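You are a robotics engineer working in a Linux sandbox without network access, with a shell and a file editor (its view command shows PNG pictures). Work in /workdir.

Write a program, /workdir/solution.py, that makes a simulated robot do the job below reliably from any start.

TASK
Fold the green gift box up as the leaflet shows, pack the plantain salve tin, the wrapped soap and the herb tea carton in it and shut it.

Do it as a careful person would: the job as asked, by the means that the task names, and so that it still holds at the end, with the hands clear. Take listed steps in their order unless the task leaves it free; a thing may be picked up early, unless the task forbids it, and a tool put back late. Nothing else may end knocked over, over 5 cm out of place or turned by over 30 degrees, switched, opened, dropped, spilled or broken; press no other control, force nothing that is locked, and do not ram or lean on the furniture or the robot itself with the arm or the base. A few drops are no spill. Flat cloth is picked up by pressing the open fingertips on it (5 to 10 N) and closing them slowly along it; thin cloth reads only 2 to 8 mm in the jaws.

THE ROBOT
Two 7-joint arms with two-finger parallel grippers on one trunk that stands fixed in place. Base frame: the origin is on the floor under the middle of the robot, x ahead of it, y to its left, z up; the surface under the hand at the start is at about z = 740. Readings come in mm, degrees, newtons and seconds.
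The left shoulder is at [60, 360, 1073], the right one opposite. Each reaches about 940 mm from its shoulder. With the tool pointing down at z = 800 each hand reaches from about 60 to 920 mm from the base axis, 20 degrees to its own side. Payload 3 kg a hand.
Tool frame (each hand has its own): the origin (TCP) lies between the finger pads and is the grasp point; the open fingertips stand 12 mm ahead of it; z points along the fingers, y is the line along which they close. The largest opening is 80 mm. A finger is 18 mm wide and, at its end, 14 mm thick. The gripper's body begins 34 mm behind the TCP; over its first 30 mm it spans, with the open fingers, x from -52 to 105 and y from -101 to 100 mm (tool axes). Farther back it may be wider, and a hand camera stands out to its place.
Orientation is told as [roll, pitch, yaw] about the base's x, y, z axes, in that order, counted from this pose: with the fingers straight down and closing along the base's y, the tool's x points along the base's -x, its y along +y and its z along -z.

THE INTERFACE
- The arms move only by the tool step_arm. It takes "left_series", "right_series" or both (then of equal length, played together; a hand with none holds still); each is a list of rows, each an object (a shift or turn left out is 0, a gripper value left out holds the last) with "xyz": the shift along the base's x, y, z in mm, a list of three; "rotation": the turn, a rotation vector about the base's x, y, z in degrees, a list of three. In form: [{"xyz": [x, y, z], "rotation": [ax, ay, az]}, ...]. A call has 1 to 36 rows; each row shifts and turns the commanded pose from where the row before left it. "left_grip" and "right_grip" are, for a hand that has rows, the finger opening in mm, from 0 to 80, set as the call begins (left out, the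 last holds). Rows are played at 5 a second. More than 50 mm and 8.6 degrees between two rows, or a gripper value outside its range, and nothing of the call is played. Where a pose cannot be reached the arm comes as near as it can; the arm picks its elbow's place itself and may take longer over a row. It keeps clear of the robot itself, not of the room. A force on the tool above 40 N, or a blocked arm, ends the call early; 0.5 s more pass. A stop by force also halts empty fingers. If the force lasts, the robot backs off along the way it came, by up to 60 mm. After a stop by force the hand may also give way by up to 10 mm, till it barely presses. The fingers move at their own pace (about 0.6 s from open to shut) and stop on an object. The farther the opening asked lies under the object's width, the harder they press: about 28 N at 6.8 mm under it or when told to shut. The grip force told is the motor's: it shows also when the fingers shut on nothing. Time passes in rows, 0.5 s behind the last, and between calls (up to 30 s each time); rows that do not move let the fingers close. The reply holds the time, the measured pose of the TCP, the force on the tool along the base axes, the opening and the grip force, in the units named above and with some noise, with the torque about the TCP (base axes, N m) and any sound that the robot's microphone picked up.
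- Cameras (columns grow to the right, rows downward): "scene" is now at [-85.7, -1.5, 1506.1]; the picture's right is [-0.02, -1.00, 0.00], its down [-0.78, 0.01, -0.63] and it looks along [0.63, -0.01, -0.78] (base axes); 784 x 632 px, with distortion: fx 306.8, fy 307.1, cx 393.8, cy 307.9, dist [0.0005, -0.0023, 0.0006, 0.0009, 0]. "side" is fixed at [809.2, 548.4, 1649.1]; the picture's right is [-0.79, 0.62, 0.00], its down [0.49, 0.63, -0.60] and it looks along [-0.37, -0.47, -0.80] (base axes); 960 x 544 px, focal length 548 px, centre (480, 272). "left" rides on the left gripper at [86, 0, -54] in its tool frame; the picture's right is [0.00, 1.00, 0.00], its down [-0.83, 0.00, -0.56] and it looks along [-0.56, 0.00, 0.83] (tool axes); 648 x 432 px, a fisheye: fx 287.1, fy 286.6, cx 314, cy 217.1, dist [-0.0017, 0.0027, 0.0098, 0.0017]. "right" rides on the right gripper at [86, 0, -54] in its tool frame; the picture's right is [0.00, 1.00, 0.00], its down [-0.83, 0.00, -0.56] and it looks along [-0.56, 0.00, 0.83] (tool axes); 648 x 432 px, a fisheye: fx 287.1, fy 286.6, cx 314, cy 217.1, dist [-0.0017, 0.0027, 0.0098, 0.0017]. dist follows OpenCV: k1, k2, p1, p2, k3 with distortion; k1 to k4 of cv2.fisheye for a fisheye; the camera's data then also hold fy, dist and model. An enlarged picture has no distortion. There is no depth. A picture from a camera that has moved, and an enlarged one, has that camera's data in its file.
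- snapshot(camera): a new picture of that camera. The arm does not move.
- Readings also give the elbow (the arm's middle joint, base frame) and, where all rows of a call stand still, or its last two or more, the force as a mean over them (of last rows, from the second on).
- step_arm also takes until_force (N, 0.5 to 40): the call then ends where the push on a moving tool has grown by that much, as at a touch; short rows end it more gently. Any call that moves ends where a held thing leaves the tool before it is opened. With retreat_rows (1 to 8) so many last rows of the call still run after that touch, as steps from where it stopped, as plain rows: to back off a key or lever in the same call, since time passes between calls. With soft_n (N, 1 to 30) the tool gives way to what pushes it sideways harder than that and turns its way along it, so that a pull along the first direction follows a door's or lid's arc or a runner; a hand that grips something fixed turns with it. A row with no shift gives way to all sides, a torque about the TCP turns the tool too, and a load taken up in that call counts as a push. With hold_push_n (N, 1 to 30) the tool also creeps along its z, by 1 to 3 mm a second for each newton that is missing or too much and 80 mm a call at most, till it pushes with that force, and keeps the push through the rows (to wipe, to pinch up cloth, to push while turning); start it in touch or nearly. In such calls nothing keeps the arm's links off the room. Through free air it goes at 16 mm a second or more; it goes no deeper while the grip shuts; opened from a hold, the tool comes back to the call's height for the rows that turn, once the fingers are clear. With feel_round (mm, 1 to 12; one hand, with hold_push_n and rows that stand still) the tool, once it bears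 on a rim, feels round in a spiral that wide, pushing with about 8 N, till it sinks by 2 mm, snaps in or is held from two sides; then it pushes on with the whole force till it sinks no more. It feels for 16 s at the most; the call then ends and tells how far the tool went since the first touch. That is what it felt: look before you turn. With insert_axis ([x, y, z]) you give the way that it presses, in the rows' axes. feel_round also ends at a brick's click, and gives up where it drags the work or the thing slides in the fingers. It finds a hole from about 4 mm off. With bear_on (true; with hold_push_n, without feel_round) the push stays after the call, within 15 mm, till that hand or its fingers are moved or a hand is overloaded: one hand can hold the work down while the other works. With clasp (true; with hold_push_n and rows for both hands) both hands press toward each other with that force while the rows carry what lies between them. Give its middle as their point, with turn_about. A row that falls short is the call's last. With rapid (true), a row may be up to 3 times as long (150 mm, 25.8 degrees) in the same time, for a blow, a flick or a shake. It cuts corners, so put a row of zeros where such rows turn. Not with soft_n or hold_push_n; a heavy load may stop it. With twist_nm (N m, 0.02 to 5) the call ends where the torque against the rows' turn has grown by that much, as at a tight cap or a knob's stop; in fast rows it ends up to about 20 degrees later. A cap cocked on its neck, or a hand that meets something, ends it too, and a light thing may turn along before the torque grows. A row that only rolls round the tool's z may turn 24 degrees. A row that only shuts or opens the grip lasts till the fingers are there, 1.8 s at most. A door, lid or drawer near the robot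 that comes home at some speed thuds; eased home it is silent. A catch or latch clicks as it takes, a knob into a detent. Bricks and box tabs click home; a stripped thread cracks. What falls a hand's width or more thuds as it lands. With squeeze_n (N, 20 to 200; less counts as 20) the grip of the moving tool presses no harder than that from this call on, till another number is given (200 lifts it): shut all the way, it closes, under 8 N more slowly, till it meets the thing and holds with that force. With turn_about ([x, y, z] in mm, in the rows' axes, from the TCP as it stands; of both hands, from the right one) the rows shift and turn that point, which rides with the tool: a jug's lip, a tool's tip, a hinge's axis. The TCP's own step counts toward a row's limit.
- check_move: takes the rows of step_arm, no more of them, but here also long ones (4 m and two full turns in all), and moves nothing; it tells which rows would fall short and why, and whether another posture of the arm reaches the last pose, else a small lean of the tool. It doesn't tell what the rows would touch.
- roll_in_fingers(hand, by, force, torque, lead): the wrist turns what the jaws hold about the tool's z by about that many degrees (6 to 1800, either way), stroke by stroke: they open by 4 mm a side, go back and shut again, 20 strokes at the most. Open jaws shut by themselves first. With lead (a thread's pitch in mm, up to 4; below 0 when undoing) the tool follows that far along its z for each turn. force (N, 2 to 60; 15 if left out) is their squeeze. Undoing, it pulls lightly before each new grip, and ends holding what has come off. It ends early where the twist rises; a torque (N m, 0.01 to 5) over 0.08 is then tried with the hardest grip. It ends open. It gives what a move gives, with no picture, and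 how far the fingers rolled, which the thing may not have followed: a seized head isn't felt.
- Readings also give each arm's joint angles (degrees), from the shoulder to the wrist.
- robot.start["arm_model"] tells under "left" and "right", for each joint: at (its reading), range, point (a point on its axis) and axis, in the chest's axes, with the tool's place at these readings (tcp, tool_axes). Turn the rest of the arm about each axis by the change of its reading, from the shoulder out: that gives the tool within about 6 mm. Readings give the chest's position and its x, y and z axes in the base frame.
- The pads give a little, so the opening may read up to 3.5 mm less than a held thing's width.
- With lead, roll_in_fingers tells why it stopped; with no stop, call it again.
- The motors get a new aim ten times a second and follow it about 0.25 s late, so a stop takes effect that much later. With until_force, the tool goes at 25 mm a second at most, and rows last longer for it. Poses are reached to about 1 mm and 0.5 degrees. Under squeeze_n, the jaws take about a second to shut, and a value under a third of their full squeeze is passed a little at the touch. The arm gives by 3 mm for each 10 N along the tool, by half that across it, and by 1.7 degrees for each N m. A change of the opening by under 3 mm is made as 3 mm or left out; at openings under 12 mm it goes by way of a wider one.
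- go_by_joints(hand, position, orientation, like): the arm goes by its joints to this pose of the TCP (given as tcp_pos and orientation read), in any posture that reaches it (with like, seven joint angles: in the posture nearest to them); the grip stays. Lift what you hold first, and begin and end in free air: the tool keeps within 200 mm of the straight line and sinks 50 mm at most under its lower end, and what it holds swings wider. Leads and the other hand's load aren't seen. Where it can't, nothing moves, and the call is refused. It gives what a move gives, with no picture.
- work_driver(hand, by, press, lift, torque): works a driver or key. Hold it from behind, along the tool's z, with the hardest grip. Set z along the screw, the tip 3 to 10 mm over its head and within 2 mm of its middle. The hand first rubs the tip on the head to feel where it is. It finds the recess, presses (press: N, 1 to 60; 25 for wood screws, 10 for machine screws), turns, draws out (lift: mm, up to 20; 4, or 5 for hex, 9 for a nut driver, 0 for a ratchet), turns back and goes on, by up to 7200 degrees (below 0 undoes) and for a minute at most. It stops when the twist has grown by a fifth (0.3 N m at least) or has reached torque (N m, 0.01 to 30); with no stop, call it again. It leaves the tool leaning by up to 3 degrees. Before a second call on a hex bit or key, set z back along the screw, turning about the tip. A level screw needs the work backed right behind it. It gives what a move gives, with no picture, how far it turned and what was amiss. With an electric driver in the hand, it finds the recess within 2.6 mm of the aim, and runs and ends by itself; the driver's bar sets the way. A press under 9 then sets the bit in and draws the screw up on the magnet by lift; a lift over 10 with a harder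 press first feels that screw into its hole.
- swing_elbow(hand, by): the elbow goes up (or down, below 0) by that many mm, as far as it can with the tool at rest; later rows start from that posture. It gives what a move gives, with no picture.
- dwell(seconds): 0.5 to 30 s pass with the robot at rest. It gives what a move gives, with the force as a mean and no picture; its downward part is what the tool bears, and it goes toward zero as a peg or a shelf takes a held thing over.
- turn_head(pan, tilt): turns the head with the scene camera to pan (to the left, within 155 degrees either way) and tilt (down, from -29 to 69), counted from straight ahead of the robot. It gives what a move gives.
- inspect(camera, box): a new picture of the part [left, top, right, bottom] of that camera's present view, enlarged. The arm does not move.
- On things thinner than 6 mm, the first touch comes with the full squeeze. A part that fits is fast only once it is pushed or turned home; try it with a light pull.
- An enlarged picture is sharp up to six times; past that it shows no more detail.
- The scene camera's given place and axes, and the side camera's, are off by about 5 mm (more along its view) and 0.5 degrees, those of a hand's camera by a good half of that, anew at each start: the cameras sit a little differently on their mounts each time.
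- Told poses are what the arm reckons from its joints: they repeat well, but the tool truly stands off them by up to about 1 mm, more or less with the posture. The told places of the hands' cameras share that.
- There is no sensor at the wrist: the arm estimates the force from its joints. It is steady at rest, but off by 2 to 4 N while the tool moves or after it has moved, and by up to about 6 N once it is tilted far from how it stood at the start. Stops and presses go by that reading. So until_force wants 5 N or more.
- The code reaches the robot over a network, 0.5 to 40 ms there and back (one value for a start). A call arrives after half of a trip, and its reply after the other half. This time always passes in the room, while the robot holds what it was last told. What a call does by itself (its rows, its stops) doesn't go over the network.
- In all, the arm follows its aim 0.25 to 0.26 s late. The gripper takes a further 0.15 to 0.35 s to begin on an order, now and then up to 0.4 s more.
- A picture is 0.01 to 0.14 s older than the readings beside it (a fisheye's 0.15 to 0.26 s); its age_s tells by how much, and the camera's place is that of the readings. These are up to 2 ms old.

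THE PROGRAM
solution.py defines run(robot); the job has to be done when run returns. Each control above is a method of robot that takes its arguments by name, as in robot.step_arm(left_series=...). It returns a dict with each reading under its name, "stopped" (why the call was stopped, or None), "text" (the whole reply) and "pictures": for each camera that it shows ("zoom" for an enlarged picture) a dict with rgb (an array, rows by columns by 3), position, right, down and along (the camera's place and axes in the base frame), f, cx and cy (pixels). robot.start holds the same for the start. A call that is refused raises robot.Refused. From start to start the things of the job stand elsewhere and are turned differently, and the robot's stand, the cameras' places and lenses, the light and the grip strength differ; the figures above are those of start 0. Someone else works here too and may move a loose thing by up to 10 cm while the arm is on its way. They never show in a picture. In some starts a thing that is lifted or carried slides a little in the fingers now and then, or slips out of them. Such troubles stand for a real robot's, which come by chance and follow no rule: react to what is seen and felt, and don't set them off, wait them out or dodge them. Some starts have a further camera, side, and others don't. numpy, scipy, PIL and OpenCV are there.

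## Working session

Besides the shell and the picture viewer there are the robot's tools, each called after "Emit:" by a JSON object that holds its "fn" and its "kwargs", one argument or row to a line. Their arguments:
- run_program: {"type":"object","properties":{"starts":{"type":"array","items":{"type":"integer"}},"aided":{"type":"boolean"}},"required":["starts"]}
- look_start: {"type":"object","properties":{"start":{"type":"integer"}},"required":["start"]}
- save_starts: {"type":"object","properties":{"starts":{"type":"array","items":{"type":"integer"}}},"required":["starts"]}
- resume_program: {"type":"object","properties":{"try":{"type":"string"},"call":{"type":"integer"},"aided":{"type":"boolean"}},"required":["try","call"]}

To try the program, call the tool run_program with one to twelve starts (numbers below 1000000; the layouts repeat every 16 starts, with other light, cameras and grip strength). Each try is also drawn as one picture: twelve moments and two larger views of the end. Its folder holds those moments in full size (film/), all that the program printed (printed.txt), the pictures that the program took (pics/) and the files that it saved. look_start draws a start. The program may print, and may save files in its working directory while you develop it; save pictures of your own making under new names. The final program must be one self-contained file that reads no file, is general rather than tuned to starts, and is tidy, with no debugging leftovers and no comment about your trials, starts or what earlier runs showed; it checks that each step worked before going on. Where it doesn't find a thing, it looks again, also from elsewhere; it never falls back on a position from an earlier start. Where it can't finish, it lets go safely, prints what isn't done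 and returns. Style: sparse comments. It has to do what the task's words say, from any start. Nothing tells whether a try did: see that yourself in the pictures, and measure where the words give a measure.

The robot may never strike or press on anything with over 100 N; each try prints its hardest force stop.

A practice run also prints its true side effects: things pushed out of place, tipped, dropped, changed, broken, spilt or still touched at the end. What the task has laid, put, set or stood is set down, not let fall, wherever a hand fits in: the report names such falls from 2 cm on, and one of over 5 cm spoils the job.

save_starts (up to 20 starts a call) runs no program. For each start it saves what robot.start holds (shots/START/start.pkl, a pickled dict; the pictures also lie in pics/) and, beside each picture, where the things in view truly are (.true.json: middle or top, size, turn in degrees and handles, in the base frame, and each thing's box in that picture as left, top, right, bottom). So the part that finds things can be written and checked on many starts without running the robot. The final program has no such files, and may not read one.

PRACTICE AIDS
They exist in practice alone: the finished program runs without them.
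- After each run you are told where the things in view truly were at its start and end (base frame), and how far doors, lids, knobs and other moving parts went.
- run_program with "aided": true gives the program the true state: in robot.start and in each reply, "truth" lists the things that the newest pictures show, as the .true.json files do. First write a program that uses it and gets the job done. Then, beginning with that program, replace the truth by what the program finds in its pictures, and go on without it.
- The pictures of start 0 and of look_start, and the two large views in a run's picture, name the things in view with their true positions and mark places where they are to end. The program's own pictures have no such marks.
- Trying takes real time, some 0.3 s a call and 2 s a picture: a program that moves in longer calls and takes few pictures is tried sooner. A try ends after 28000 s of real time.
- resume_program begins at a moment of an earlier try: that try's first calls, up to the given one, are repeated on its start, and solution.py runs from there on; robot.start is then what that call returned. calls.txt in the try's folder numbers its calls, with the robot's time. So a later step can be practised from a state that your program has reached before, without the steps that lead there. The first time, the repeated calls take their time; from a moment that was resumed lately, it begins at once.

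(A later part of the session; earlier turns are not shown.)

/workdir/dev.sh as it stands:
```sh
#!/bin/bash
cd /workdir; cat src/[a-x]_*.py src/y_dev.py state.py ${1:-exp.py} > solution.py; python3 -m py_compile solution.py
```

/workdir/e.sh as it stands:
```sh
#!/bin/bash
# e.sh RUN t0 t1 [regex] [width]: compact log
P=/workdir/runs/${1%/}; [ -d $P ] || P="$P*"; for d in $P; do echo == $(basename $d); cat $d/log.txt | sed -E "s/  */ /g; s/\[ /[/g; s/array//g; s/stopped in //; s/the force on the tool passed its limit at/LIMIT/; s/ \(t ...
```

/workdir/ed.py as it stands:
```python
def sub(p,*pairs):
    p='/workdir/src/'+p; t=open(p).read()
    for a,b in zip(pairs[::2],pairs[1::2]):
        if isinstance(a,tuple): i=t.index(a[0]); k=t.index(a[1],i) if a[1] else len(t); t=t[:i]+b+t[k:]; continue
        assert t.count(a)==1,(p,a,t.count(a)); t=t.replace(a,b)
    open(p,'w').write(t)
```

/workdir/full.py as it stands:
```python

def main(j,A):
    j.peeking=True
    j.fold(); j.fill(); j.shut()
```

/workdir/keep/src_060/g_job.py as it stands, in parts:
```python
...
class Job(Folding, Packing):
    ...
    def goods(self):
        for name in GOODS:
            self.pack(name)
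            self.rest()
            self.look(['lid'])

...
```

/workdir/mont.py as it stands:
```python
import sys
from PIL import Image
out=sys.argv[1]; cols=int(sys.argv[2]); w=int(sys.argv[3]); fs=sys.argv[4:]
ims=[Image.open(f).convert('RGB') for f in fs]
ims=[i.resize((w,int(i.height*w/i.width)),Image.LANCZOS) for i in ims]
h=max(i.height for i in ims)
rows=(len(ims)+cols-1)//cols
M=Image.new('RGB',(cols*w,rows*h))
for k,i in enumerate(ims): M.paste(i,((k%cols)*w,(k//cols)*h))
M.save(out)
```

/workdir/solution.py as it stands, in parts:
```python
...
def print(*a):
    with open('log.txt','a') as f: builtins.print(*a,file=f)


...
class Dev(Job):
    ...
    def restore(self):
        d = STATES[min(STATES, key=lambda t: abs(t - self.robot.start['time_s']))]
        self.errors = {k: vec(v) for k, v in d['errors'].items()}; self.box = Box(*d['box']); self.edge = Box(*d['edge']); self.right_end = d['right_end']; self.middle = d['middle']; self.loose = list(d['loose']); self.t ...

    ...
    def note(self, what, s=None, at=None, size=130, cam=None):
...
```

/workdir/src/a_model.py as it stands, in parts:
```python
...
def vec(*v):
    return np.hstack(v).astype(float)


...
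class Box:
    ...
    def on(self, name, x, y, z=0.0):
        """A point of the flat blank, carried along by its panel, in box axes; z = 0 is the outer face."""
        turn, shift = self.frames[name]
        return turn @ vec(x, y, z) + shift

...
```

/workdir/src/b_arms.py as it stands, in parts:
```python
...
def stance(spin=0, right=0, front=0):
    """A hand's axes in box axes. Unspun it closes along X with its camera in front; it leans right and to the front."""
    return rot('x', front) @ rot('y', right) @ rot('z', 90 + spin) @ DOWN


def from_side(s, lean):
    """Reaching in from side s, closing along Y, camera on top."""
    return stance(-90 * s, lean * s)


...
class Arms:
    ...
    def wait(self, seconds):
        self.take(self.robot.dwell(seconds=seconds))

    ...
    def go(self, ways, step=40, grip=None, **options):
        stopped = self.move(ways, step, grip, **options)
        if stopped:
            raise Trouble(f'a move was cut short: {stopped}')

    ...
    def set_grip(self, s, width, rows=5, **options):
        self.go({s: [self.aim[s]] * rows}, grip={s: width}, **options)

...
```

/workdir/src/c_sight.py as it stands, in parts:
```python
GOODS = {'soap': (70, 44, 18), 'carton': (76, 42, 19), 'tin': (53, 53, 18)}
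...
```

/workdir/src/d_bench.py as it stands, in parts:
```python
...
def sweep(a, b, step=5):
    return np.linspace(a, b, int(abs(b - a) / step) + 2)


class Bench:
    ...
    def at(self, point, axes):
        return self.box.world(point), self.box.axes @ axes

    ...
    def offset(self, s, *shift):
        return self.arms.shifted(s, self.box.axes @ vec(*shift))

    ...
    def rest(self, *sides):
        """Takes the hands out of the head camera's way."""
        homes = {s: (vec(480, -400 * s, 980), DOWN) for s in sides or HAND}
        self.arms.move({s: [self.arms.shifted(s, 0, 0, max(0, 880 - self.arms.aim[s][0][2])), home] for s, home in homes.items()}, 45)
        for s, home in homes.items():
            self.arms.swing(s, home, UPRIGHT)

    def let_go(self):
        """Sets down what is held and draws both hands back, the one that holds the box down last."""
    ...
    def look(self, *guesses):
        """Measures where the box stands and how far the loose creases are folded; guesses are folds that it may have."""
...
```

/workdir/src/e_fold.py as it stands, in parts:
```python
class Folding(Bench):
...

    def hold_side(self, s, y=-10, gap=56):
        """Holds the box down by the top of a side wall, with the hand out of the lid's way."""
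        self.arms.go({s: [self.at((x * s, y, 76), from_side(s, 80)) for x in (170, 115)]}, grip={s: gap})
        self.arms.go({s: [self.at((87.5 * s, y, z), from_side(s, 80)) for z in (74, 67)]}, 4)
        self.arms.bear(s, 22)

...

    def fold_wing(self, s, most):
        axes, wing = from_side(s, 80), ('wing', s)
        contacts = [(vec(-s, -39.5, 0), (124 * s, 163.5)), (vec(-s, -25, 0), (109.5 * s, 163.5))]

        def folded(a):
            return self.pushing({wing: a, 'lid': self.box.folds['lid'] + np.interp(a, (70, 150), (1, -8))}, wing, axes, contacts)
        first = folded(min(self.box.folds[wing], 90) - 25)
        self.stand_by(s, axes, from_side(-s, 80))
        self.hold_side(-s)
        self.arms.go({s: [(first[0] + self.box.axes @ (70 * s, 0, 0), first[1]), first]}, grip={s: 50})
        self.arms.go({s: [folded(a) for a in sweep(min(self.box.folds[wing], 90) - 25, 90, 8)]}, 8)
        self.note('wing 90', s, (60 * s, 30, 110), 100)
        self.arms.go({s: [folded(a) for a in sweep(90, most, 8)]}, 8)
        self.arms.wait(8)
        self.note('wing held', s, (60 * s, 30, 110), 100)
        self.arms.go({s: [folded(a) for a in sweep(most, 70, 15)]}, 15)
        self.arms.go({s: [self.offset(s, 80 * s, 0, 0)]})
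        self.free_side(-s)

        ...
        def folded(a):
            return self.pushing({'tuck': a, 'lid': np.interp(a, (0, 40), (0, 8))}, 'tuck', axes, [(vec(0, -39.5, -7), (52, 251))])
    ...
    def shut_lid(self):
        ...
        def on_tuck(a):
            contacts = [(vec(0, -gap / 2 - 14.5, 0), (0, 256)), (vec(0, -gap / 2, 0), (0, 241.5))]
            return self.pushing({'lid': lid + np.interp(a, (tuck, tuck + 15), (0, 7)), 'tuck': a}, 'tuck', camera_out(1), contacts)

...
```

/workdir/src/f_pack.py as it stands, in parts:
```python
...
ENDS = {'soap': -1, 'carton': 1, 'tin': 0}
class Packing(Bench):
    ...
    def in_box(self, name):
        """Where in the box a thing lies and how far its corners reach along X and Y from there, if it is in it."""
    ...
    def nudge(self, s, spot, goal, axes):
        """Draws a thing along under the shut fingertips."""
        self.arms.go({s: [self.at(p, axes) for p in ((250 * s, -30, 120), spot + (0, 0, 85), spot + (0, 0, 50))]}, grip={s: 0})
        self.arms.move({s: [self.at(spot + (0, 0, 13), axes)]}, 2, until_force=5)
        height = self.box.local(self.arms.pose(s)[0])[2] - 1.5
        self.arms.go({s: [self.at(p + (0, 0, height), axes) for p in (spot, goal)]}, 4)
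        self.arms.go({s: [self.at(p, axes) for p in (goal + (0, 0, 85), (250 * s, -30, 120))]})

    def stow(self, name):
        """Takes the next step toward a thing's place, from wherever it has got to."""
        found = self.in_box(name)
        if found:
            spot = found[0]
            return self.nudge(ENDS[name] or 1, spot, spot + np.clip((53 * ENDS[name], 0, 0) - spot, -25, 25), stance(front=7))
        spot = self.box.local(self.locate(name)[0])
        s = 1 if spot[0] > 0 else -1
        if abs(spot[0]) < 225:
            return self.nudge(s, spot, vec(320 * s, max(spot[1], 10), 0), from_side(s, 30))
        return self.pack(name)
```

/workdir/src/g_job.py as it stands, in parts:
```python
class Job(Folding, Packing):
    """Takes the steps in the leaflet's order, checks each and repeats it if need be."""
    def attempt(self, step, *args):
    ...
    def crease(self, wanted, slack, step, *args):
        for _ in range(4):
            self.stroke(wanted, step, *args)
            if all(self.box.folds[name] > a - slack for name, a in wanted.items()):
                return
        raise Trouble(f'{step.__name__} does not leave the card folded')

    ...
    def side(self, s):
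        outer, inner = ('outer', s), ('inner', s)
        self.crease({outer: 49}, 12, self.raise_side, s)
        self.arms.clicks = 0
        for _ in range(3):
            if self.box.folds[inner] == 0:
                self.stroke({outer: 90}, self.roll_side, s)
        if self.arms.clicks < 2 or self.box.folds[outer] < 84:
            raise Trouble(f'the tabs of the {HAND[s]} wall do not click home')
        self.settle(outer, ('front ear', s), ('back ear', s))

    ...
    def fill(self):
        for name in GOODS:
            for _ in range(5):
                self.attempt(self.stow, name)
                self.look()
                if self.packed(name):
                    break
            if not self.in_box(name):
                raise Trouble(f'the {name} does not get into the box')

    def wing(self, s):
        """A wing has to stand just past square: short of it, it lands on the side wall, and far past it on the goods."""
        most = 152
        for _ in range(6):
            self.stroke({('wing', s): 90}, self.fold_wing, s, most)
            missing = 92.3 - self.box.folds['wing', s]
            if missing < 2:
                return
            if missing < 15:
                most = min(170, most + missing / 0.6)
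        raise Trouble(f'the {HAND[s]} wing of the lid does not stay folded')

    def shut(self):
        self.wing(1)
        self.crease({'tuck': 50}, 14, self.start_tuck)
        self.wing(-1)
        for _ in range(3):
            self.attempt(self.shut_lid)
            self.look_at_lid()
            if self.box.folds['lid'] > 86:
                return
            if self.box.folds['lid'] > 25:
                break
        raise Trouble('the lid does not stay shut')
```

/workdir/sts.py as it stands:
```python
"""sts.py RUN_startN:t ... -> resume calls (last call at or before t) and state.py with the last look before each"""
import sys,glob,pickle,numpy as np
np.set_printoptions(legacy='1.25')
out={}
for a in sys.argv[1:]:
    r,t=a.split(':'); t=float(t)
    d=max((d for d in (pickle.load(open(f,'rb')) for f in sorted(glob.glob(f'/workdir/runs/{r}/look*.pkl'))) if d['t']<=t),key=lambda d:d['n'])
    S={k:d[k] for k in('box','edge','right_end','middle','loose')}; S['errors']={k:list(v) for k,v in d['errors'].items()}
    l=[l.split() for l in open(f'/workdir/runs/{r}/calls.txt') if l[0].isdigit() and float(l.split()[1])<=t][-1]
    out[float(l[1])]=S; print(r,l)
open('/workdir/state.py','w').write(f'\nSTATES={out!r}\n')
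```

```bash
cd /workdir && ./e.sh 079_start28 860 930 . 200; grep -h "LIMIT\|passed its" runs/079_*/log.txt | cut -c1-120; grep -n "" runs/079_start28/calls.txt | awk '$2>880 && $2<908'; python3 sts.py 079_start28:884
```

```text
== 079_start28
[869] wing 90: l p[-84.3 47. 109.9] e[0.2 0.1 -0.2] F[-3.8 -1.9 -1.5] g49.9 topR=95 wingL=91 innerR=85 box[0.1 -1.7 2. ] yaw0.1 tilt0
[880] wing held: l p[-59.4 66.6 113.7] e[0.1 0.1 0.3] F[-2.3 -2.6 -1.8] g50.2 wingL=152 lid=-2 tuck=52 box[0.2 -0.7 2. ] yaw0.1 tilt0
[893.5] #107 Box(532.2,3.0,-88.1) sh0.83 [1.2 0. -0.1] lid=6 tuck=49 wingL=92/90 innerL=90/86 wingR=91/90 topR=90/95 innerR=90/85
[911.6] ! ['shut_lid:1019'] row 6 (right hand): LIMIT 44 N (the reading
[916.5] ! ['shut_lid:1019'] row 8 (right hand): LIMIT 43 N (the reading
[926] lid 68: r p[-0.3 -27.3 78.4] e[-0.3 -2.9 1.6] F[-1. -3.4 6. ] g40.3 wingL=92 tuck=108 lid=67 topR=94 box[0. -1.2 1. ] yaw0.1 tilt0
[927.4] ! ['shut_lid:1021'] row 4 (right hand): the held thing left the tool
[132.2] ! ['front_wall:1214', 'fold_front:738'] stopped in row 3 (left hand): the force on the tool passed its limit at 
[98.3] ! ['attempt:1172', 'slide_blank:725'] stopped in row 4 (right hand): the force on the tool passed its limit at 40
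[308.6] ! ['fold_back:830', 'press:617'] stopped in row 4 (left hand): the force on the tool passed its limit at 40 N (t
[784.2] ! ['pack:1120', 'set_grip:282'] stopped in row 1 (left hand): the force on the tool passed its limit at 40 N (th
[73.8] ! ['attempt:1172', 'slide_blank:725'] stopped in row 6 (right hand): the force on the tool passed its limit at 40
[150.6] ! ['front_wall:1214', 'fold_front:739'] stopped in row 8 (left hand): the force on the tool passed its limit at 
[136.9] ! ['attempt:1172', 'slide_blank:725'] stopped in row 9 (left hand): the force on the tool passed its limit at 40
[817.2] ! ['grip_front:766', 'set_grip:282'] stopped in row 2 (left hand): the force on the tool passed its limit at 40 
[911.6] ! ['attempt:1172', 'shut_lid:1019'] stopped in row 6 (right hand): the force on the tool passed its limit at 44 
[916.5] ! ['attempt:1172', 'shut_lid:1019'] stopped in row 8 (right hand): the force on the tool passed its limit at 43 
[98.1] ! ['attempt:1172', 'slide_blank:725'] stopped in row 21 (right hand): the force on the tool passed its limit at 4
[114.7] ! ['attempt:1172', 'slide_blank:724'] stopped in row 3 (right hand): the force on the tool passed its limit at 4
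[143.1] ! ['front_wall:1214', 'fold_front:739'] stopped in row 9 (left hand): the force on the tool passed its limit at 
[118.4] ! ['front_wall:1214', 'fold_front:739'] stopped in row 9 (left hand): the force on the tool passed its limit at 
527:527 881.7 s step_arm
528:528 883.4 s step_arm
529:529 885.3 s step_arm
530:530 886.4 s step_arm
531:531 891.1 s step_arm
532:532 892.7 s go_by_joints
533:533 893.5 s go_by_joints
534:534 893.5 s inspect
535:535 898.3 s step_arm
536:536 899.8 s step_arm
537:537 902.1 s step_arm
538:538 903.2 s step_arm
539:539 905.5 s step_arm
540:540 906.2 s step_arm
079_start28 ['528', '883.4', 's', 'step_arm']
```

```bash
cd /workdir && sed -n 1015,1021p runs/079_start28/solution.py | cut -c1-120; sed -n 540,550p runs/079_start28/calls.txt; python3 sts.py 079_start28:909.9 ; cat > exp.py <<'E'

def main(j,A):
    j.restore(); j.peeking=True
    j.note('now', 1, (-40,20,120), 170, 'left')
    j.note('now', -1, (0,0,90), 170, 'scene')
    try: j.note('now', -1, (0,0,90), 170, 'side')
    except Exception as e: print(e)
E
./dev.sh exp.py
```

```text
        self.hold_side(-1, 0, 78)
        self.arms.go({1: [self.at((200, -20, 240), camera_out(1)), (first[0] + (0, 0, 40), first[1])]}, grip={1: gap})
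        self.arms.go({1: [(first[0] + (0, 0, 8), first[1])]})
        self.arms.go({1: [on_tuck(a) for a in sweep(tuck, 98)]}, 6)
        self.arms.go({1: [astride(a) for a in sweep(lid + 10, 68)]}, 4)
        self.note('lid 68', 1, (0, 0, 90), 130)
        self.arms.go({1: [on_lid(72, 6, 173), on_lid(77, 0, 176), on_lid(88, 0, 180), on_lid(94, 0, 180)]}, 4)
540 906.2 s step_arm
541 909.9 s step_arm
542 911.6 s step_arm
543 912.6 s dwell
544 913.7 s step_arm
545 914.4 s step_arm
546 916.5 s step_arm
547 917.5 s dwell
548 918.6 s step_arm
549 919.3 s step_arm
550 925.8 s step_arm
079_start28 ['541', '909.9', 's', 'step_arm']
```

Emit:
{"fn": "resume_program", "kwargs": {
  "try": "079_start28",
  "call": 541,
  "aided": true
}}

```text
start 28: the program ran to its end; ended at 911 s after 8 calls; force stops 2, the hardest at 40 N; side effects: gift lid is still touched; gift flap is still touched; gift left roll is still touched; picture: runs/080_start28/film.png
truly, at the start (base frame, mm): green gift box middle [707.0, -9.0, 741.0], turned 63.0 degrees; plantain salve tin middle [510.0, 262.0, 749.0], turned -156.0 degrees; green gift box inside top [703.0, -7.0, 743.0], turned 63.0 degrees; wrapped soap middle [648.0, 229.0, 749.0], turned -41.0 degrees; herb tea carton middle [570.0, -288.0, 749.0], turned 111.0 degrees; green gift box tuck flap middle [497.0, 99.0, 741.0], turned to -0.0 degrees (shut 90.0, open 0.0); green gift box right lid wing middle [611.0, 156.0, 741.0], turned to 0.0 degrees (shut 90.0, open 0.0); green gift box left inner wall middle [622.0, -174.0, 741.0], turned to 0.0 degrees (shut 90.0, open 0.0); green gift box left wall top middle [636.0, -146.0, 741.0], turned to 0.0 degrees (shut 90.0, open 0.0); green gift box lid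 middle [564.0, 65.0, 741.0], turned to -0.0 degrees (shut 90.0, open 0.0); green gift box left outer wall middle [651.0, -117.0, 741.0], turned to -0.0 degrees (shut 90.0, open 0.0); green gift box left front ear middle [726.0, -146.0, 741.0], turned to -0.0 degrees (shut 90.0, open 0.0); green gift box right back ear middle [688.0, 128.0, 741.0], turned to 0.0 degrees (shut 90.0, open 0.0); green gift box back wall middle [634.0, 28.0, 741.0], turned to -0.0 degrees (shut 90.0, open 0.0); green gift box left back ear middle [584.0, -73.0, 741.0], turned to 0.0 degrees (shut 90.0, open 0.0); green gift box left lid wing middle [517.0, -27.0, 741.0], turned to 0.0 degrees (shut 90.0, open 0.0)
truly, at the end (base frame, mm): green gift box middle [531.0, 3.0, 741.0], turned -88.0 degrees; plantain salve tin middle [531.0, 3.0, 752.0], turned -158.0 degrees; green gift box inside top [535.0, 3.0, 743.0], turned -88.0 degrees; wrapped soap middle [527.0, 56.0, 752.0], turned -1.0 degrees; herb tea carton middle [531.0, -50.0, 752.0], turned 5.0 degrees; green gift box tuck flap middle [549.0, 4.0, 898.0], turned to 88.0 degrees (shut 90.0, open 0.0); green gift box left wall top middle [528.0, 93.0, 798.0], turned to 95.0 degrees (shut 90.0, open 0.0); green gift box left outer wall middle [527.0, 97.0, 770.0], turned to 89.6 degrees (shut 90.0, open 0.0); green gift box left inner wall middle [528.0, 90.0, 770.0], turned to 85.4 degrees (shut 90.0, open 0.0); green gift box left lid wing middle [555.0, 86.0, 848.0], turned to 90.0 degrees (shut 90.0, open 0.0); green gift box lid middle [579.0, 5.0, 849.0], turned to 6.0 degrees (shut 90.0, open 0.0); green gift box right lid wing middle [561.0, -78.0, 848.0], turned to 90.5 degrees (shut 90.0, open 0.0); green gift box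 back wall middle [583.0, 5.0, 770.0], turned to 89.5 degrees (shut 90.0, open 0.0); green gift box front wall middle [478.0, 1.0, 770.0], turned to 90.1 degrees (shut 90.0, open 0.0); green gift box right wall top middle [534.0, -87.0, 798.0], turned to 94.9 degrees (shut 90.0, open 0.0); green gift box right inner wall middle [534.0, -84.0, 770.0], turned to 85.4 degrees (shut 90.0, open 0.0)
truly, parts that move: green gift box tuck flap turns from 90 (shut) to 0 (open) degrees: -0 at the start, -0 to 90.6 on the way, 88 at the end; green gift box right lid wing turns from 90 (shut) to 0 (open) degrees: 0 at the start, 0 to 153.3 on the way, 90.5 at the end; green gift box left inner wall turns from 90 (shut) to 0 (open) degrees: 0 at the start, 0 to 107.1 on the way, 85.4 at the end; green gift box left wall top turns from 90 (shut) to 0 (open) degrees: 0 at the start, -0.2 to 99.4 on the way, 95 at the end; green gift box lid turns from 90 (shut) to 0 (open) degrees: -0 at the start, -2.2 to 16.5 on the way, 6 at the end; green gift box left outer wall turns from 90 (shut) to 0 (open) degrees: -0 at the start, -0 to 90.4 on the way, 89.6 at the end; green gift box left front ear turns from 90 (shut) to 0 (open) degrees: -0 at the start, -14.9 to 130 on the way, 89.5 at the end; green gift box right back ear turns from 90 (shut) to 0 (open) degrees: 0 at the start, -16.7 to 135.3 on the way, 89.4 at the end
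```

```bash
cd /workdir && ./e.sh 080 0 9999 . 260; python3 mont.py v/a.png 4 480 runs/080*/pics/*zoom.png $(ls runs/079_start28/pics/*zoom.png | sed -n 108p)
```

```text
== 080_start28
[910] now: r p[-0.8 21.8 159.1] e[0. 0. 0.] F[3.9 -3.2 19.8] g40.0 tuck=88 topL=95 outerL=90 innerL=85 wingL=90 beL=90 feL=90 lid=6 wingR=90 back=90 front=90 box[0. -1.2 1. ] yaw0.1 tilt0
[910] now: l p[-85.9 1.4 67.4] e[0. 0. 0.] F[1.6 -0.9 19.9] g78.1 box[0. -1.2 1. ] yaw0.1 tilt0
[910] now: l p[-85.9 1.4 67.4] e[0. 0. 0.] F[1.6 -0.9 19.9] g78.1 box[0. -1.2 1. ] yaw0.1 tilt0
```

View /workdir/v/a.png

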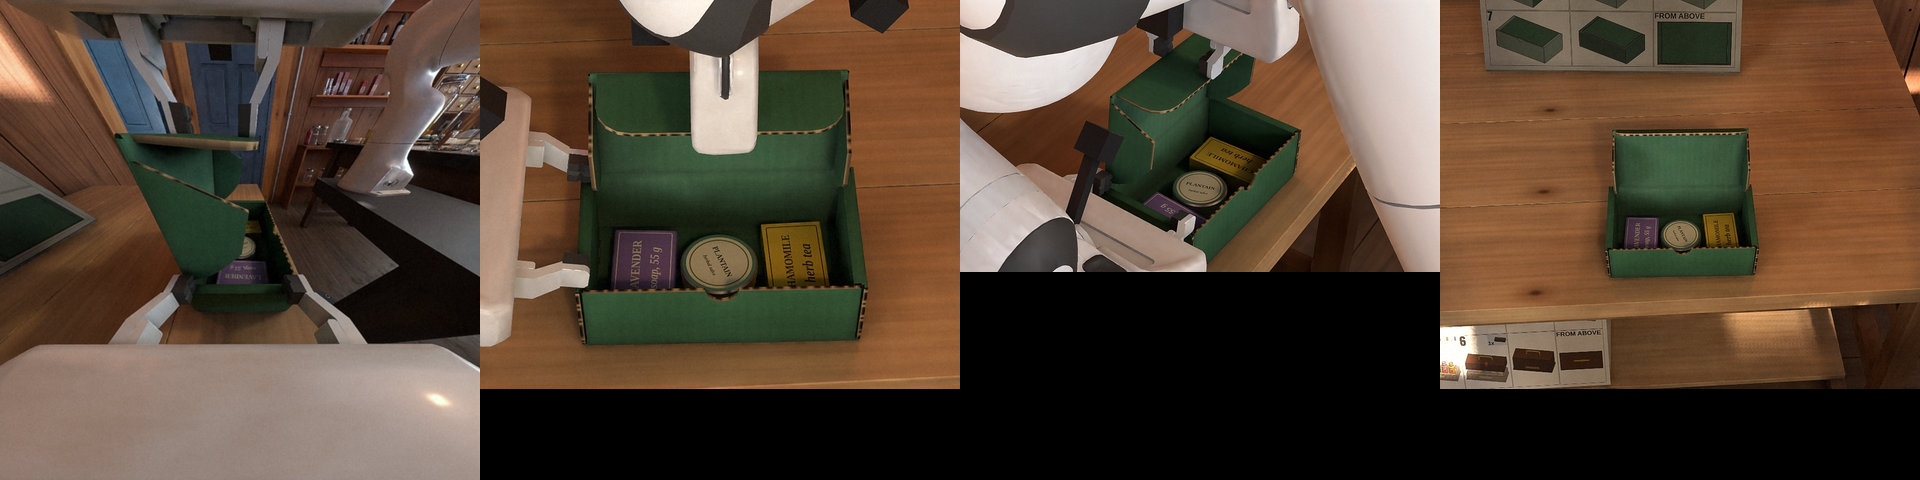

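```bash
cd /workdir && grep -h "scene \(soap\|carton\|tin\)" runs/079_start{19,21,22,24}/log.txt | sed -E 's/  +/ /g; s/\[ /[/g' | awk '{$1="";$2="";print}' | sed -E 's/\[[0-9.]+ [-0-9. ]+\]//' | tr '\n' ';' | cut -c1-1200; python3 - <<'E'
from ed import sub
sub('e_fold.py','def fold_wing(self, s, most):','def fold_wing(self, s):\n        """A pinch leaves it just past square: short of that it lands on the side wall, and far past it on the goods."""',
"'lid': self.box.folds['lid'] + np.interp(a, (70, 150), (1, -8))}","'lid': self.box.folds['lid'] + np.interp(a, (70, 115), (1, -4))}",
("        self.arms.go({s: [folded(a) for a in sweep(min(self.box.folds[wing], 90) - 25, 90, 8)]}, 8)","        self.arms.go({s: [self.offset(s, 80 * s, 0, 0)]})"),
'''        self.arms.go({s: [folded(a) for a in sweep(start, 115, 8)] + [self.at(self.box.on('lid', 53 * s, 163.5, 6), axes)]}, 8)
        self.note('wing before', s, (60 * s, 30, 110), 100)
        self.arms.set_grip(s, 14.5)
        self.arms.wait(8)
        self.note('wing held', s, (60 * s, 30, 110), 100)
        self.arms.set_grip(s, 50)
        self.arms.go({s: [folded(a) for a in sweep(115, 70, 15)]}, 15)
''',
"        first = folded(min(self.box.folds[wing], 90) - 25)\n","        start = min(self.box.folds[wing], 90) - 25\n        first = folded(start)\n",
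"(87.5 * s, y, z)","(89 * s, y, z)",
"(tuck, tuck + 15), (0, 7))","(tuck, tuck + 15), (0, 2))",
"sweep(lid + 10, 68)","sweep(lid + 8, 68)")
sub('g_job.py',('    def wing(self, s):','        for _ in range(3):\n            self.attempt(self.shut_lid)'),'''    def shut(self):
        self.crease({('wing', 1): 93}, 8, self.fold_wing, 1)
        self.crease({'tuck': 50}, 14, self.start_tuck)
        self.crease({('wing', -1): 93}, 8, self.fold_wing, -1)
''',
'''does not get into the box')
''','''does not get into the box')
        for name in ('soap', 'carton') * 2:
            self.attempt(self.draw_in, name)
''')
sub('f_pack.py','''    def stow(self, name):''','''    def draw_in(self, name):
        """Draws a block up against the tin if it lies in the way of the lid's wing."""
        found, side = self.in_box(name), ENDS[name]
        if found and side * found[0][0] + GOODS[name][1] / 2 > 72:
            self.nudge(side, found[0], vec(45 * side, found[0][1], 0), stance(front=7))
            self.rest(side)
            self.look()

    def stow(self, name):''')
E
grep -n "held tin\|#.*Box" runs/079_start21/log.txt | tail -14 | cut -c1-80; grep -n "held tin\|#.*Box" runs/079_start28/log.txt | tail -9 | cut -c1-80
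```

```text
  soap 0.18  [-96.5 -277.1] 17 0;  soap 0.18  [-43.5 -97.2] 21 0;  soap 0.18  [-43.5 -97.2] 21 0;  soap 0.18  [-66.4 -267.1] 19 0;  soap 0.18  [-66.4 -267.1] 19 0;  soap 0.64  [-0.1 -1.3] 0 0;  soap 0.64  [-0.1 -1.3] 0 0;  carton 0.17  [-55.4 434.3] -3 0;  carton 0.66  [1.7 0.7] -1 0;  carton 0.66  [1.7 0.7] -1 0;  tin 0.10  [-192.1 -215.4] 0 0;  tin 0.66  [-0.4 -1.3] 0 0;  tin 0.66  [-0.4 -1.3] 0 0;  soap 0.18  [-261.4 -300.7] 21 0;  soap 0.18  [-37.8 -73.9] 21 0;  soap 0.18  [-37.8 -73.9] 21 0;  soap 0.18  [-42.5 -271.3] 18 0;  soap 0.18  [-42.6 -270.6] 18 0;  soap 0.63  [0.1 -0.3] 0 0;  soap 0.63  [0. 0.4] 0 0;  carton 0.17  [-75.4 426.6] -1 0;  carton 0.66  [1. 0.8] -1 0;  carton 0.66  [1. 0.8] -1 0;  tin 0.11  [1.9 -375.6] 0 0;  tin 0.65  [-0.3 2.9] 0 0;  tin 0.65  [-0.7 -1.2] 0 0;  soap 0.16  [-185.3 -219.6] 0 0;  soap 0.63  [0.2 -0.9] 2 0;  soap 0.63  [0.2 -0.2] 0 0;  carton 0.17  [-65.1 501.4] -2 0;  carton 0.65  [2.4 1.4] -3 0;  carton 0.65  [2.4 1.4] -3 0;  tin 0.21  [53.9 -264.2] 0 0;  tin 0.69  [0.2 -1.8] 0 0;  tin 0.69  [0.2 -1.8] 0 0;  soap 0.18  [-263.6 -361.1] 20 0;  soap 0.18  [-259.4 -317.9] 23 0;  soap 0.18  [-259.4 -317.9] 23 0;  soap 0.64  [0.7 -0.1] -1 0;  soa
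58:[647.2] #70 Box(445.2,5.1,-86.6) sh0.96 [ 0.2 -0.9  0.4] front=91 back=88 lid
64:[677.3] #75 Box(445.8,5.5,-86.7) sh0.92 [0.8 0.5 0.3] lid=4
69:[705.4] #79 Box(445.9,3.9,-86.9) sh0.91 [ 0.9 -0.1  0.1] lid=4
74:[736.1] #85 Box(445.9,3.9,-86.9) sh0.90 [ 0.9 -0.1  0.1] lid=4
81:[768.0] #92 Box(445.9,4.0,-86.9) sh0.90 [0.9 0.  0.1] lid=4
87:[779] held tin: l p[-328.6  114.3    8.7] e[ 0.3 -0.2 -0.3] F[ 1.8 -0.2 -0.5]
88:[794.6] #99 Box(446.0,1.5,-86.8) sh0.90 [1.  0.5 0.2] lid=4
94:[835.9] #104 Box(446.8,1.7,-86.4) sh0.91 [ 0.8 -0.3 -0.4] lid=3 topL=90/95 in
97:[876.5] #107 Box(447.4,1.9,-86.0) sh0.98 [ 1.4 -0.1  0. ] lid=3 topL=90/95 in
99:[922.5] #109 Box(449.4,3.0,-86.7) sh0.88 [ 1.4 -0.  -0.7] lid=7 tuck=48 inner
102:[963.4] #112 Box(451.2,1.9,-87.2) sh0.89 [ 1.2 -0.1 -0.2] lid=4 tuck=48 wing
105:[1002.5] #115 Box(451.2,1.6,-87.4) sh0.86 [ 1.2 -0.4 -0.4] lid=4 tuck=48 win
109:[1050.7] #118 Box(451.0,2.0,-87.4) sh0.94 [ 1.   0.  -0.4] lid=40 tuck=55 wi
110:[1061.3] #119 Box(451.0,2.0,-87.4) sh0.67 [ 1.   0.  -0.4] lid=82/77 tuck=82
65:[707.2] #83 Box(528.6,2.9,-88.1) sh0.91 [ 1.6 -0.1 -0.1] lid=1
72:[738.0] #90 Box(528.6,2.9,-88.1) sh0.91 [ 1.6 -0.1 -0.1] lid=1
78:[747] held tin: l p[-389.3   27.9    9.2] e[-0.4 -0.   0.2] F[-1.1 -0.1 -0.2]
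79:[761.8] #97 Box(528.6,2.8,-88.1) sh0.90 [ 1.6 -0.2 -0.1] lid=1
85:[804.5] #102 Box(529.5,3.1,-87.8) sh0.90 [1.5 0.1 0.2] lid=-0 topL=90/95 inne
88:[850.0] #104 Box(531.7,3.2,-88.1) sh0.89 [ 1.7  0.2 -0.1] lid=5 tuck=48 inner
91:[893.5] #107 Box(532.2,3.0,-88.1) sh0.83 [ 1.2  0.  -0.1] lid=6 tuck=49 wingL
97:[950.9] #110 Box(532.4,3.9,-88.0) sh0.92 [ 1.4  0.9 -0. ] lid=44 tuck=52 wing
98:[961.3] #111 Box(532.4,3.9,-88.0) sh0.52 [ 1.4  0.9 -0. ] lid=82/79 tuck=82/9
```

```bash
cd /workdir && awk '$2>790 && $2<797' runs/079_start21/calls.txt; python3 sts.py 079_start21:794.6 079_start28:761.8; cat > exp.py <<'E'

def main(j,A):
    j.restore(); j.peeking=True
    for name in ('soap', 'carton') * 2:
        j.attempt(j.draw_in, name)
    j.shut()
E
./dev.sh exp.py
```

```text
475 791.6 s step_arm
476 793.9 s go_by_joints
477 794.6 s go_by_joints
478 794.6 s inspect
479 794.8 s inspect
480 794.9 s inspect
481 796.0 s step_arm
482 796.7 s go_by_joints
079_start21 ['478', '794.6', 's', 'inspect']
079_start28 ['465', '761.8', 's', 'inspect']
```

Emit:
{"fn": "resume_program", "kwargs": {
  "try": "079_start21",
  "call": 477,
  "aided": true
}}

```text
start 21: the program ran to its end; ended at 1043 s after 132 calls; force stops 1, the hardest at 40 N; side effects: none; picture: runs/081_start21/film.png
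truly, at the start (base frame, mm): green gift box middle [497.0, 36.0, 741.0], turned -107.0 degrees; plantain salve tin middle [661.0, 234.0, 749.0], turned 105.0 degrees; green gift box inside top [501.0, 35.0, 743.0], turned -107.0 degrees; wrapped soap middle [765.0, 247.0, 749.0], turned -108.0 degrees; herb tea carton middle [661.0, -198.0, 749.0], turned 42.0 degrees; green gift box right inner wall middle [444.0, -141.0, 741.0], turned to 0.0 degrees (shut 90.0, open 0.0); green gift box left front ear middle [454.0, 167.0, 741.0], turned to -0.0 degrees (shut 90.0, open 0.0); green gift box left wall top middle [542.0, 184.0, 741.0], turned to 0.0 degrees (shut 90.0, open 0.0); green gift box left inner wall middle [551.0, 214.0, 741.0], turned to 0.0 degrees (shut 90.0, open 0.0); green gift box right back ear middle [541.0, -95.0, 741.0], turned to 0.0 degrees (shut 90.0, open 0.0); green gift box left outer wall middle [533.0, 153.0, 741.0], turned to -0.0 degrees (shut 90.0, open 0.0); green gift box right wall top middle [453.0, -111.0, 741.0], turned to 0.0 degrees (shut 90.0, open 0.0); green gift box right lid wing middle [622.0, -109.0, 741.0], turned to 0.0 degrees (shut 90.0, open 0.0); green gift box right outer wall middle [462.0, -80.0, 741.0], turned to -0.0 degrees (shut 90.0, open 0.0); green gift box left back ear middle [606.0, 121.0, 741.0], turned to 0.0 degrees (shut 90.0, open 0.0); green gift box front wall middle [420.0, 60.0, 741.0], turned to -0.0 degrees (shut 90.0, open 0.0)
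truly, at the end (base frame, mm): green gift box middle [444.0, 15.0, 742.0], turned -87.0 degrees; plantain salve tin middle [445.0, 10.0, 752.0], turned 102.0 degrees; green gift box inside top [448.0, 15.0, 743.0], turned -87.0 degrees; wrapped soap middle [440.0, 58.0, 752.0], turned -179.0 degrees; herb tea carton middle [444.0, -38.0, 752.0], turned 5.0 degrees; green gift box left wall top middle [439.0, 105.0, 798.0], turned to 94.9 degrees (shut 90.0, open 0.0); green gift box left outer wall middle [438.0, 108.0, 770.0], turned to 89.6 degrees (shut 90.0, open 0.0); green gift box left back ear middle [468.0, 106.0, 768.0], turned to 89.5 degrees (shut 90.0, open 0.0); green gift box left inner wall middle [439.0, 101.0, 770.0], turned to 85.3 degrees (shut 90.0, open 0.0); green gift box left lid wing middle [440.0, 94.0, 776.0], turned to 96.2 degrees (shut 90.0, open 0.0); green gift box left front ear middle [409.0, 103.0, 769.0], turned to 89.4 degrees (shut 90.0, open 0.0); green gift box right wall top middle [450.0, -75.0, 798.0], turned to 94.9 degrees (shut 90.0, open 0.0); green gift box right outer wall middle [450.0, -79.0, 770.0], turned to 89.6 degrees (shut 90.0, open 0.0); green gift box right back ear middle [478.0, -74.0, 768.0], turned to 89.5 degrees (shut 90.0, open 0.0); green gift box right front ear middle [420.0, -77.0, 769.0], turned to 89.5 degrees (shut 90.0, open 0.0); green gift box right inner wall middle [449.0, -72.0, 770.0], turned to 85.3 degrees (shut 90.0, open 0.0)
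truly, parts that move: green gift box right inner wall turns from 90 (shut) to 0 (open) degrees: 0 at the start, 0 to 109 on the way, 85.3 at the end; green gift box left front ear turns from 90 (shut) to 0 (open) degrees: -0 at the start, -12.9 to 132.7 on the way, 89.4 at the end; green gift box left wall top turns from 90 (shut) to 0 (open) degrees: 0 at the start, 0 to 99.4 on the way, 94.9 at the end; green gift box left inner wall turns from 90 (shut) to 0 (open) degrees: 0 at the start, 0 to 103 on the way, 85.3 at the end; green gift box right back ear turns from 90 (shut) to 0 (open) degrees: 0 at the start, -36 to 140.2 on the way, 89.5 at the end; green gift box left outer wall turns from 90 (shut) to 0 (open) degrees: -0 at the start, -0.5 to 90.4 on the way, 89.6 at the end; green gift box right wall top turns from 90 (shut) to 0 (open) degrees: 0 at the start, 0 to 97.4 on the way, 94.9 at the end; green gift box right lid wing turns from 90 (shut) to 0 (open) degrees: 0 at the start, 0 to 156.7 on the way, 93.2 at the end
```

```bash
cd /workdir && ./e.sh 081 0 9999 . 200;  grep -h "# in" runs/081*/log.txt | uniq
```

```text
== 081_start21
 #0 scene soap 0.63 [441.5 57.4] [0.5 0.4] 0 0
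[802.9] ! ['draw_in:1161', 'nudge:1152'] row 17 (left hand): touch; the 
[809.0] #1 Box(446.1,1.5,-86.8) sh0.91 [1.1 0.5 0.2] lid=4
 # in
 #2 scene carton 0.66 [446.4 -51.9] [1.4 0.1] 0 0
[818.7] ! ['draw_in:1161', 'nudge:1152'] row 17 (right hand): touch; the
[826.3] #3 Box(445.8,7.9,-86.8) sh0.91 [0.8 -0.1 0.2] lid=4
 # in
 #4 scene soap 0.61 [441.4 51.8] [0.4 -0.2] 0 0
 #5 scene carton 0.66 [446. -43.5] [1. 0.5] 0 0
[839.0] ! ['draw_in:1161', 'nudge:1152'] row 17 (right hand): touch; the
[846.2] #6 Box(444.9,13.6,-86.8) sh0.91 [0.9 -0.4 0.2] lid=4
 # in
[868] wing before: r p[53.3 43. 112.3] e[0.3 -0.9 0.2] F[5.7 3.9 -1.2] g50.4 wingR=132 topL=95 outerL=90 innerL=85 feL=90 beL=90 topR=89 lid=5 beR=89 innerR=90 box[-0.5 -0.9 6. ] yaw0.8 tilt3
[878] wing held: r p[53.3 43.5 112.2] e[0.3 -0.4 0.1] F[4. 4.1 -1.3] g14.9 wingR=157 lid=4 box[-1.5 -0.8 4. ] yaw-0.2 tilt2
[892.2] #9 Box(445.0,15.0,-86.7) sh0.91 [1. -0. 0.3] lid=3 topL=90/95 innerL=90/85 wingR=93/93
[922] tuck 90: r p[51.7 37.2 163.1] e[-0.3 -0.8 1.1] F[4.9 3.5 3. ] g49.9 front=90 wingR=93 tuck=94 lid=8 back=89 box[-1. 0. 2.] yaw0.7 tilt0
[939.0] #11 Box(445.1,15.8,-87.0) sh0.89 [1.1 -0.2 0. ] lid=7 tuck=52/54 innerL=90/85 wingR=94/93
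[960] wing before: l p[-53.4 41.6 111.8] e[-0.4 0. 0.1] F[-2. -3.2 -0.9] g49.9 wingL=134 topR=95 outerR=90 innerR=85 feR=90 lid=4 box[0.7 -1.1 4. ] yaw-0.0 tilt1
[971] wing held: l p[-52.6 41.5 111.5] e[0.4 -0.1 -0.2] F[-1.6 -2.7 -2.2] g14.4 wingL=162 tuck=54 box[0.7 -1.1 2. ] yaw-0.0 tilt0
[984.9] #14 Box(445.0,14.2,-87.0) sh0.90 [1. -0.8 0. ] lid=5 tuck=51/54 wingL=94/96 innerL=90/85 wingR=94/93 topR=90/95
[1007] lid 68: r p[0.2 -25.3 79.5] e[0.2 -0.9 2.7] F[1.4 -3.2 4.8] g40.8 tuck=113 wingL=96 lid=63 box[-0.9 -1. 1. ] yaw-0.0 tilt0
[1009.5] ! ['shut_lid:1024'] row 6 (right hand): the held thing left the tool
[1013] pressed: r p[-1. -38.2 56.9] e[-1. -0.1 1.7] F[-0.1 1.6 4.3] g39.8 lid=91 tuck=88 back=91 box[-0.9 -1. 1. ] yaw-0.0 tilt0
[1032.8] #17 Box(444.8,14.7,-86.6) sh0.97 [0.8 -0.3 0.4] lid=93 tuck=90 wingL=94/96 topL=90/95 innerL=90/85 wingR=94 topR=90/95 innerR=90/85
[1043.2] #18 Box(444.8,14.7,-86.6) sh0.84 [0.8 -0.3 0.4] lid=90/91 tuck=90/88 wingL=90/96 topL=90/95 innerL=90/85
   # in soap[-45  -2  12]-1/0 tin[ 4  1 12]-0/0 carton[53 -3 12]3/0
   # in soap[-44  -2  12]-1/0 tin[ 4  0 12]-0/0 carton[52 -3 12]3/0
   # in soap[-44  -2  12]-1/0 tin[ 4  1 12]-0/0 carton[52 -3 12]3/0
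```

```bash
cd /workdir && python3 - <<'E'
from ed import sub
sub('e_fold.py','def hold_side(self, s, y=-10, gap=56):','def hold_side(self, s, x=87.5, y=-10, gap=56):',
"[self.at((x * s, y, 76), from_side(s, 80)) for x in (170, 115)]","[self.at((far * s, y, 76), from_side(s, 80)) for far in (170, 115)]",
"(89 * s, y, z)","(x * s, y, z)","self.hold_side(-1, 0, 78)","self.hold_side(-1, 89, -1.5, 78)")
sub('f_pack.py',('        found, side = self.in_box(name), ENDS[name]','            self.rest(side)'),'''        found, side, half = self.in_box(name), ENDS[name], GOODS[name][1] / 2
        if found and side * found[0][0] + half > 73:
            self.nudge(side, found[0], vec((69.5 - half) * side, found[0][1], 0), stance(front=7))
''')
sub('g_job.py',"('soap', 'carton') * 2","('carton', 'soap') * 2")
E
cat > src/z_run.py <<'E'


def run(robot):
    job = Job(robot)
    steps = [(job.fold, 'fold the box up'), (job.fill, 'pack the goods'), (job.shut, 'shut the lid')]
    for done, (step, _) in enumerate(steps):
        try:
            step()
        except (Trouble, robot.Refused) as trouble:
            print(f'Stopped: {trouble}. Not done:', ', '.join(name for _, name in steps[done:]))
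            job.let_go()
            return
    print('The box is folded, packed and shut.')
E
./dev.sh full.py; rm -rf keep/src_082; cp -r src keep/src_082
```

```text
(no output)
```

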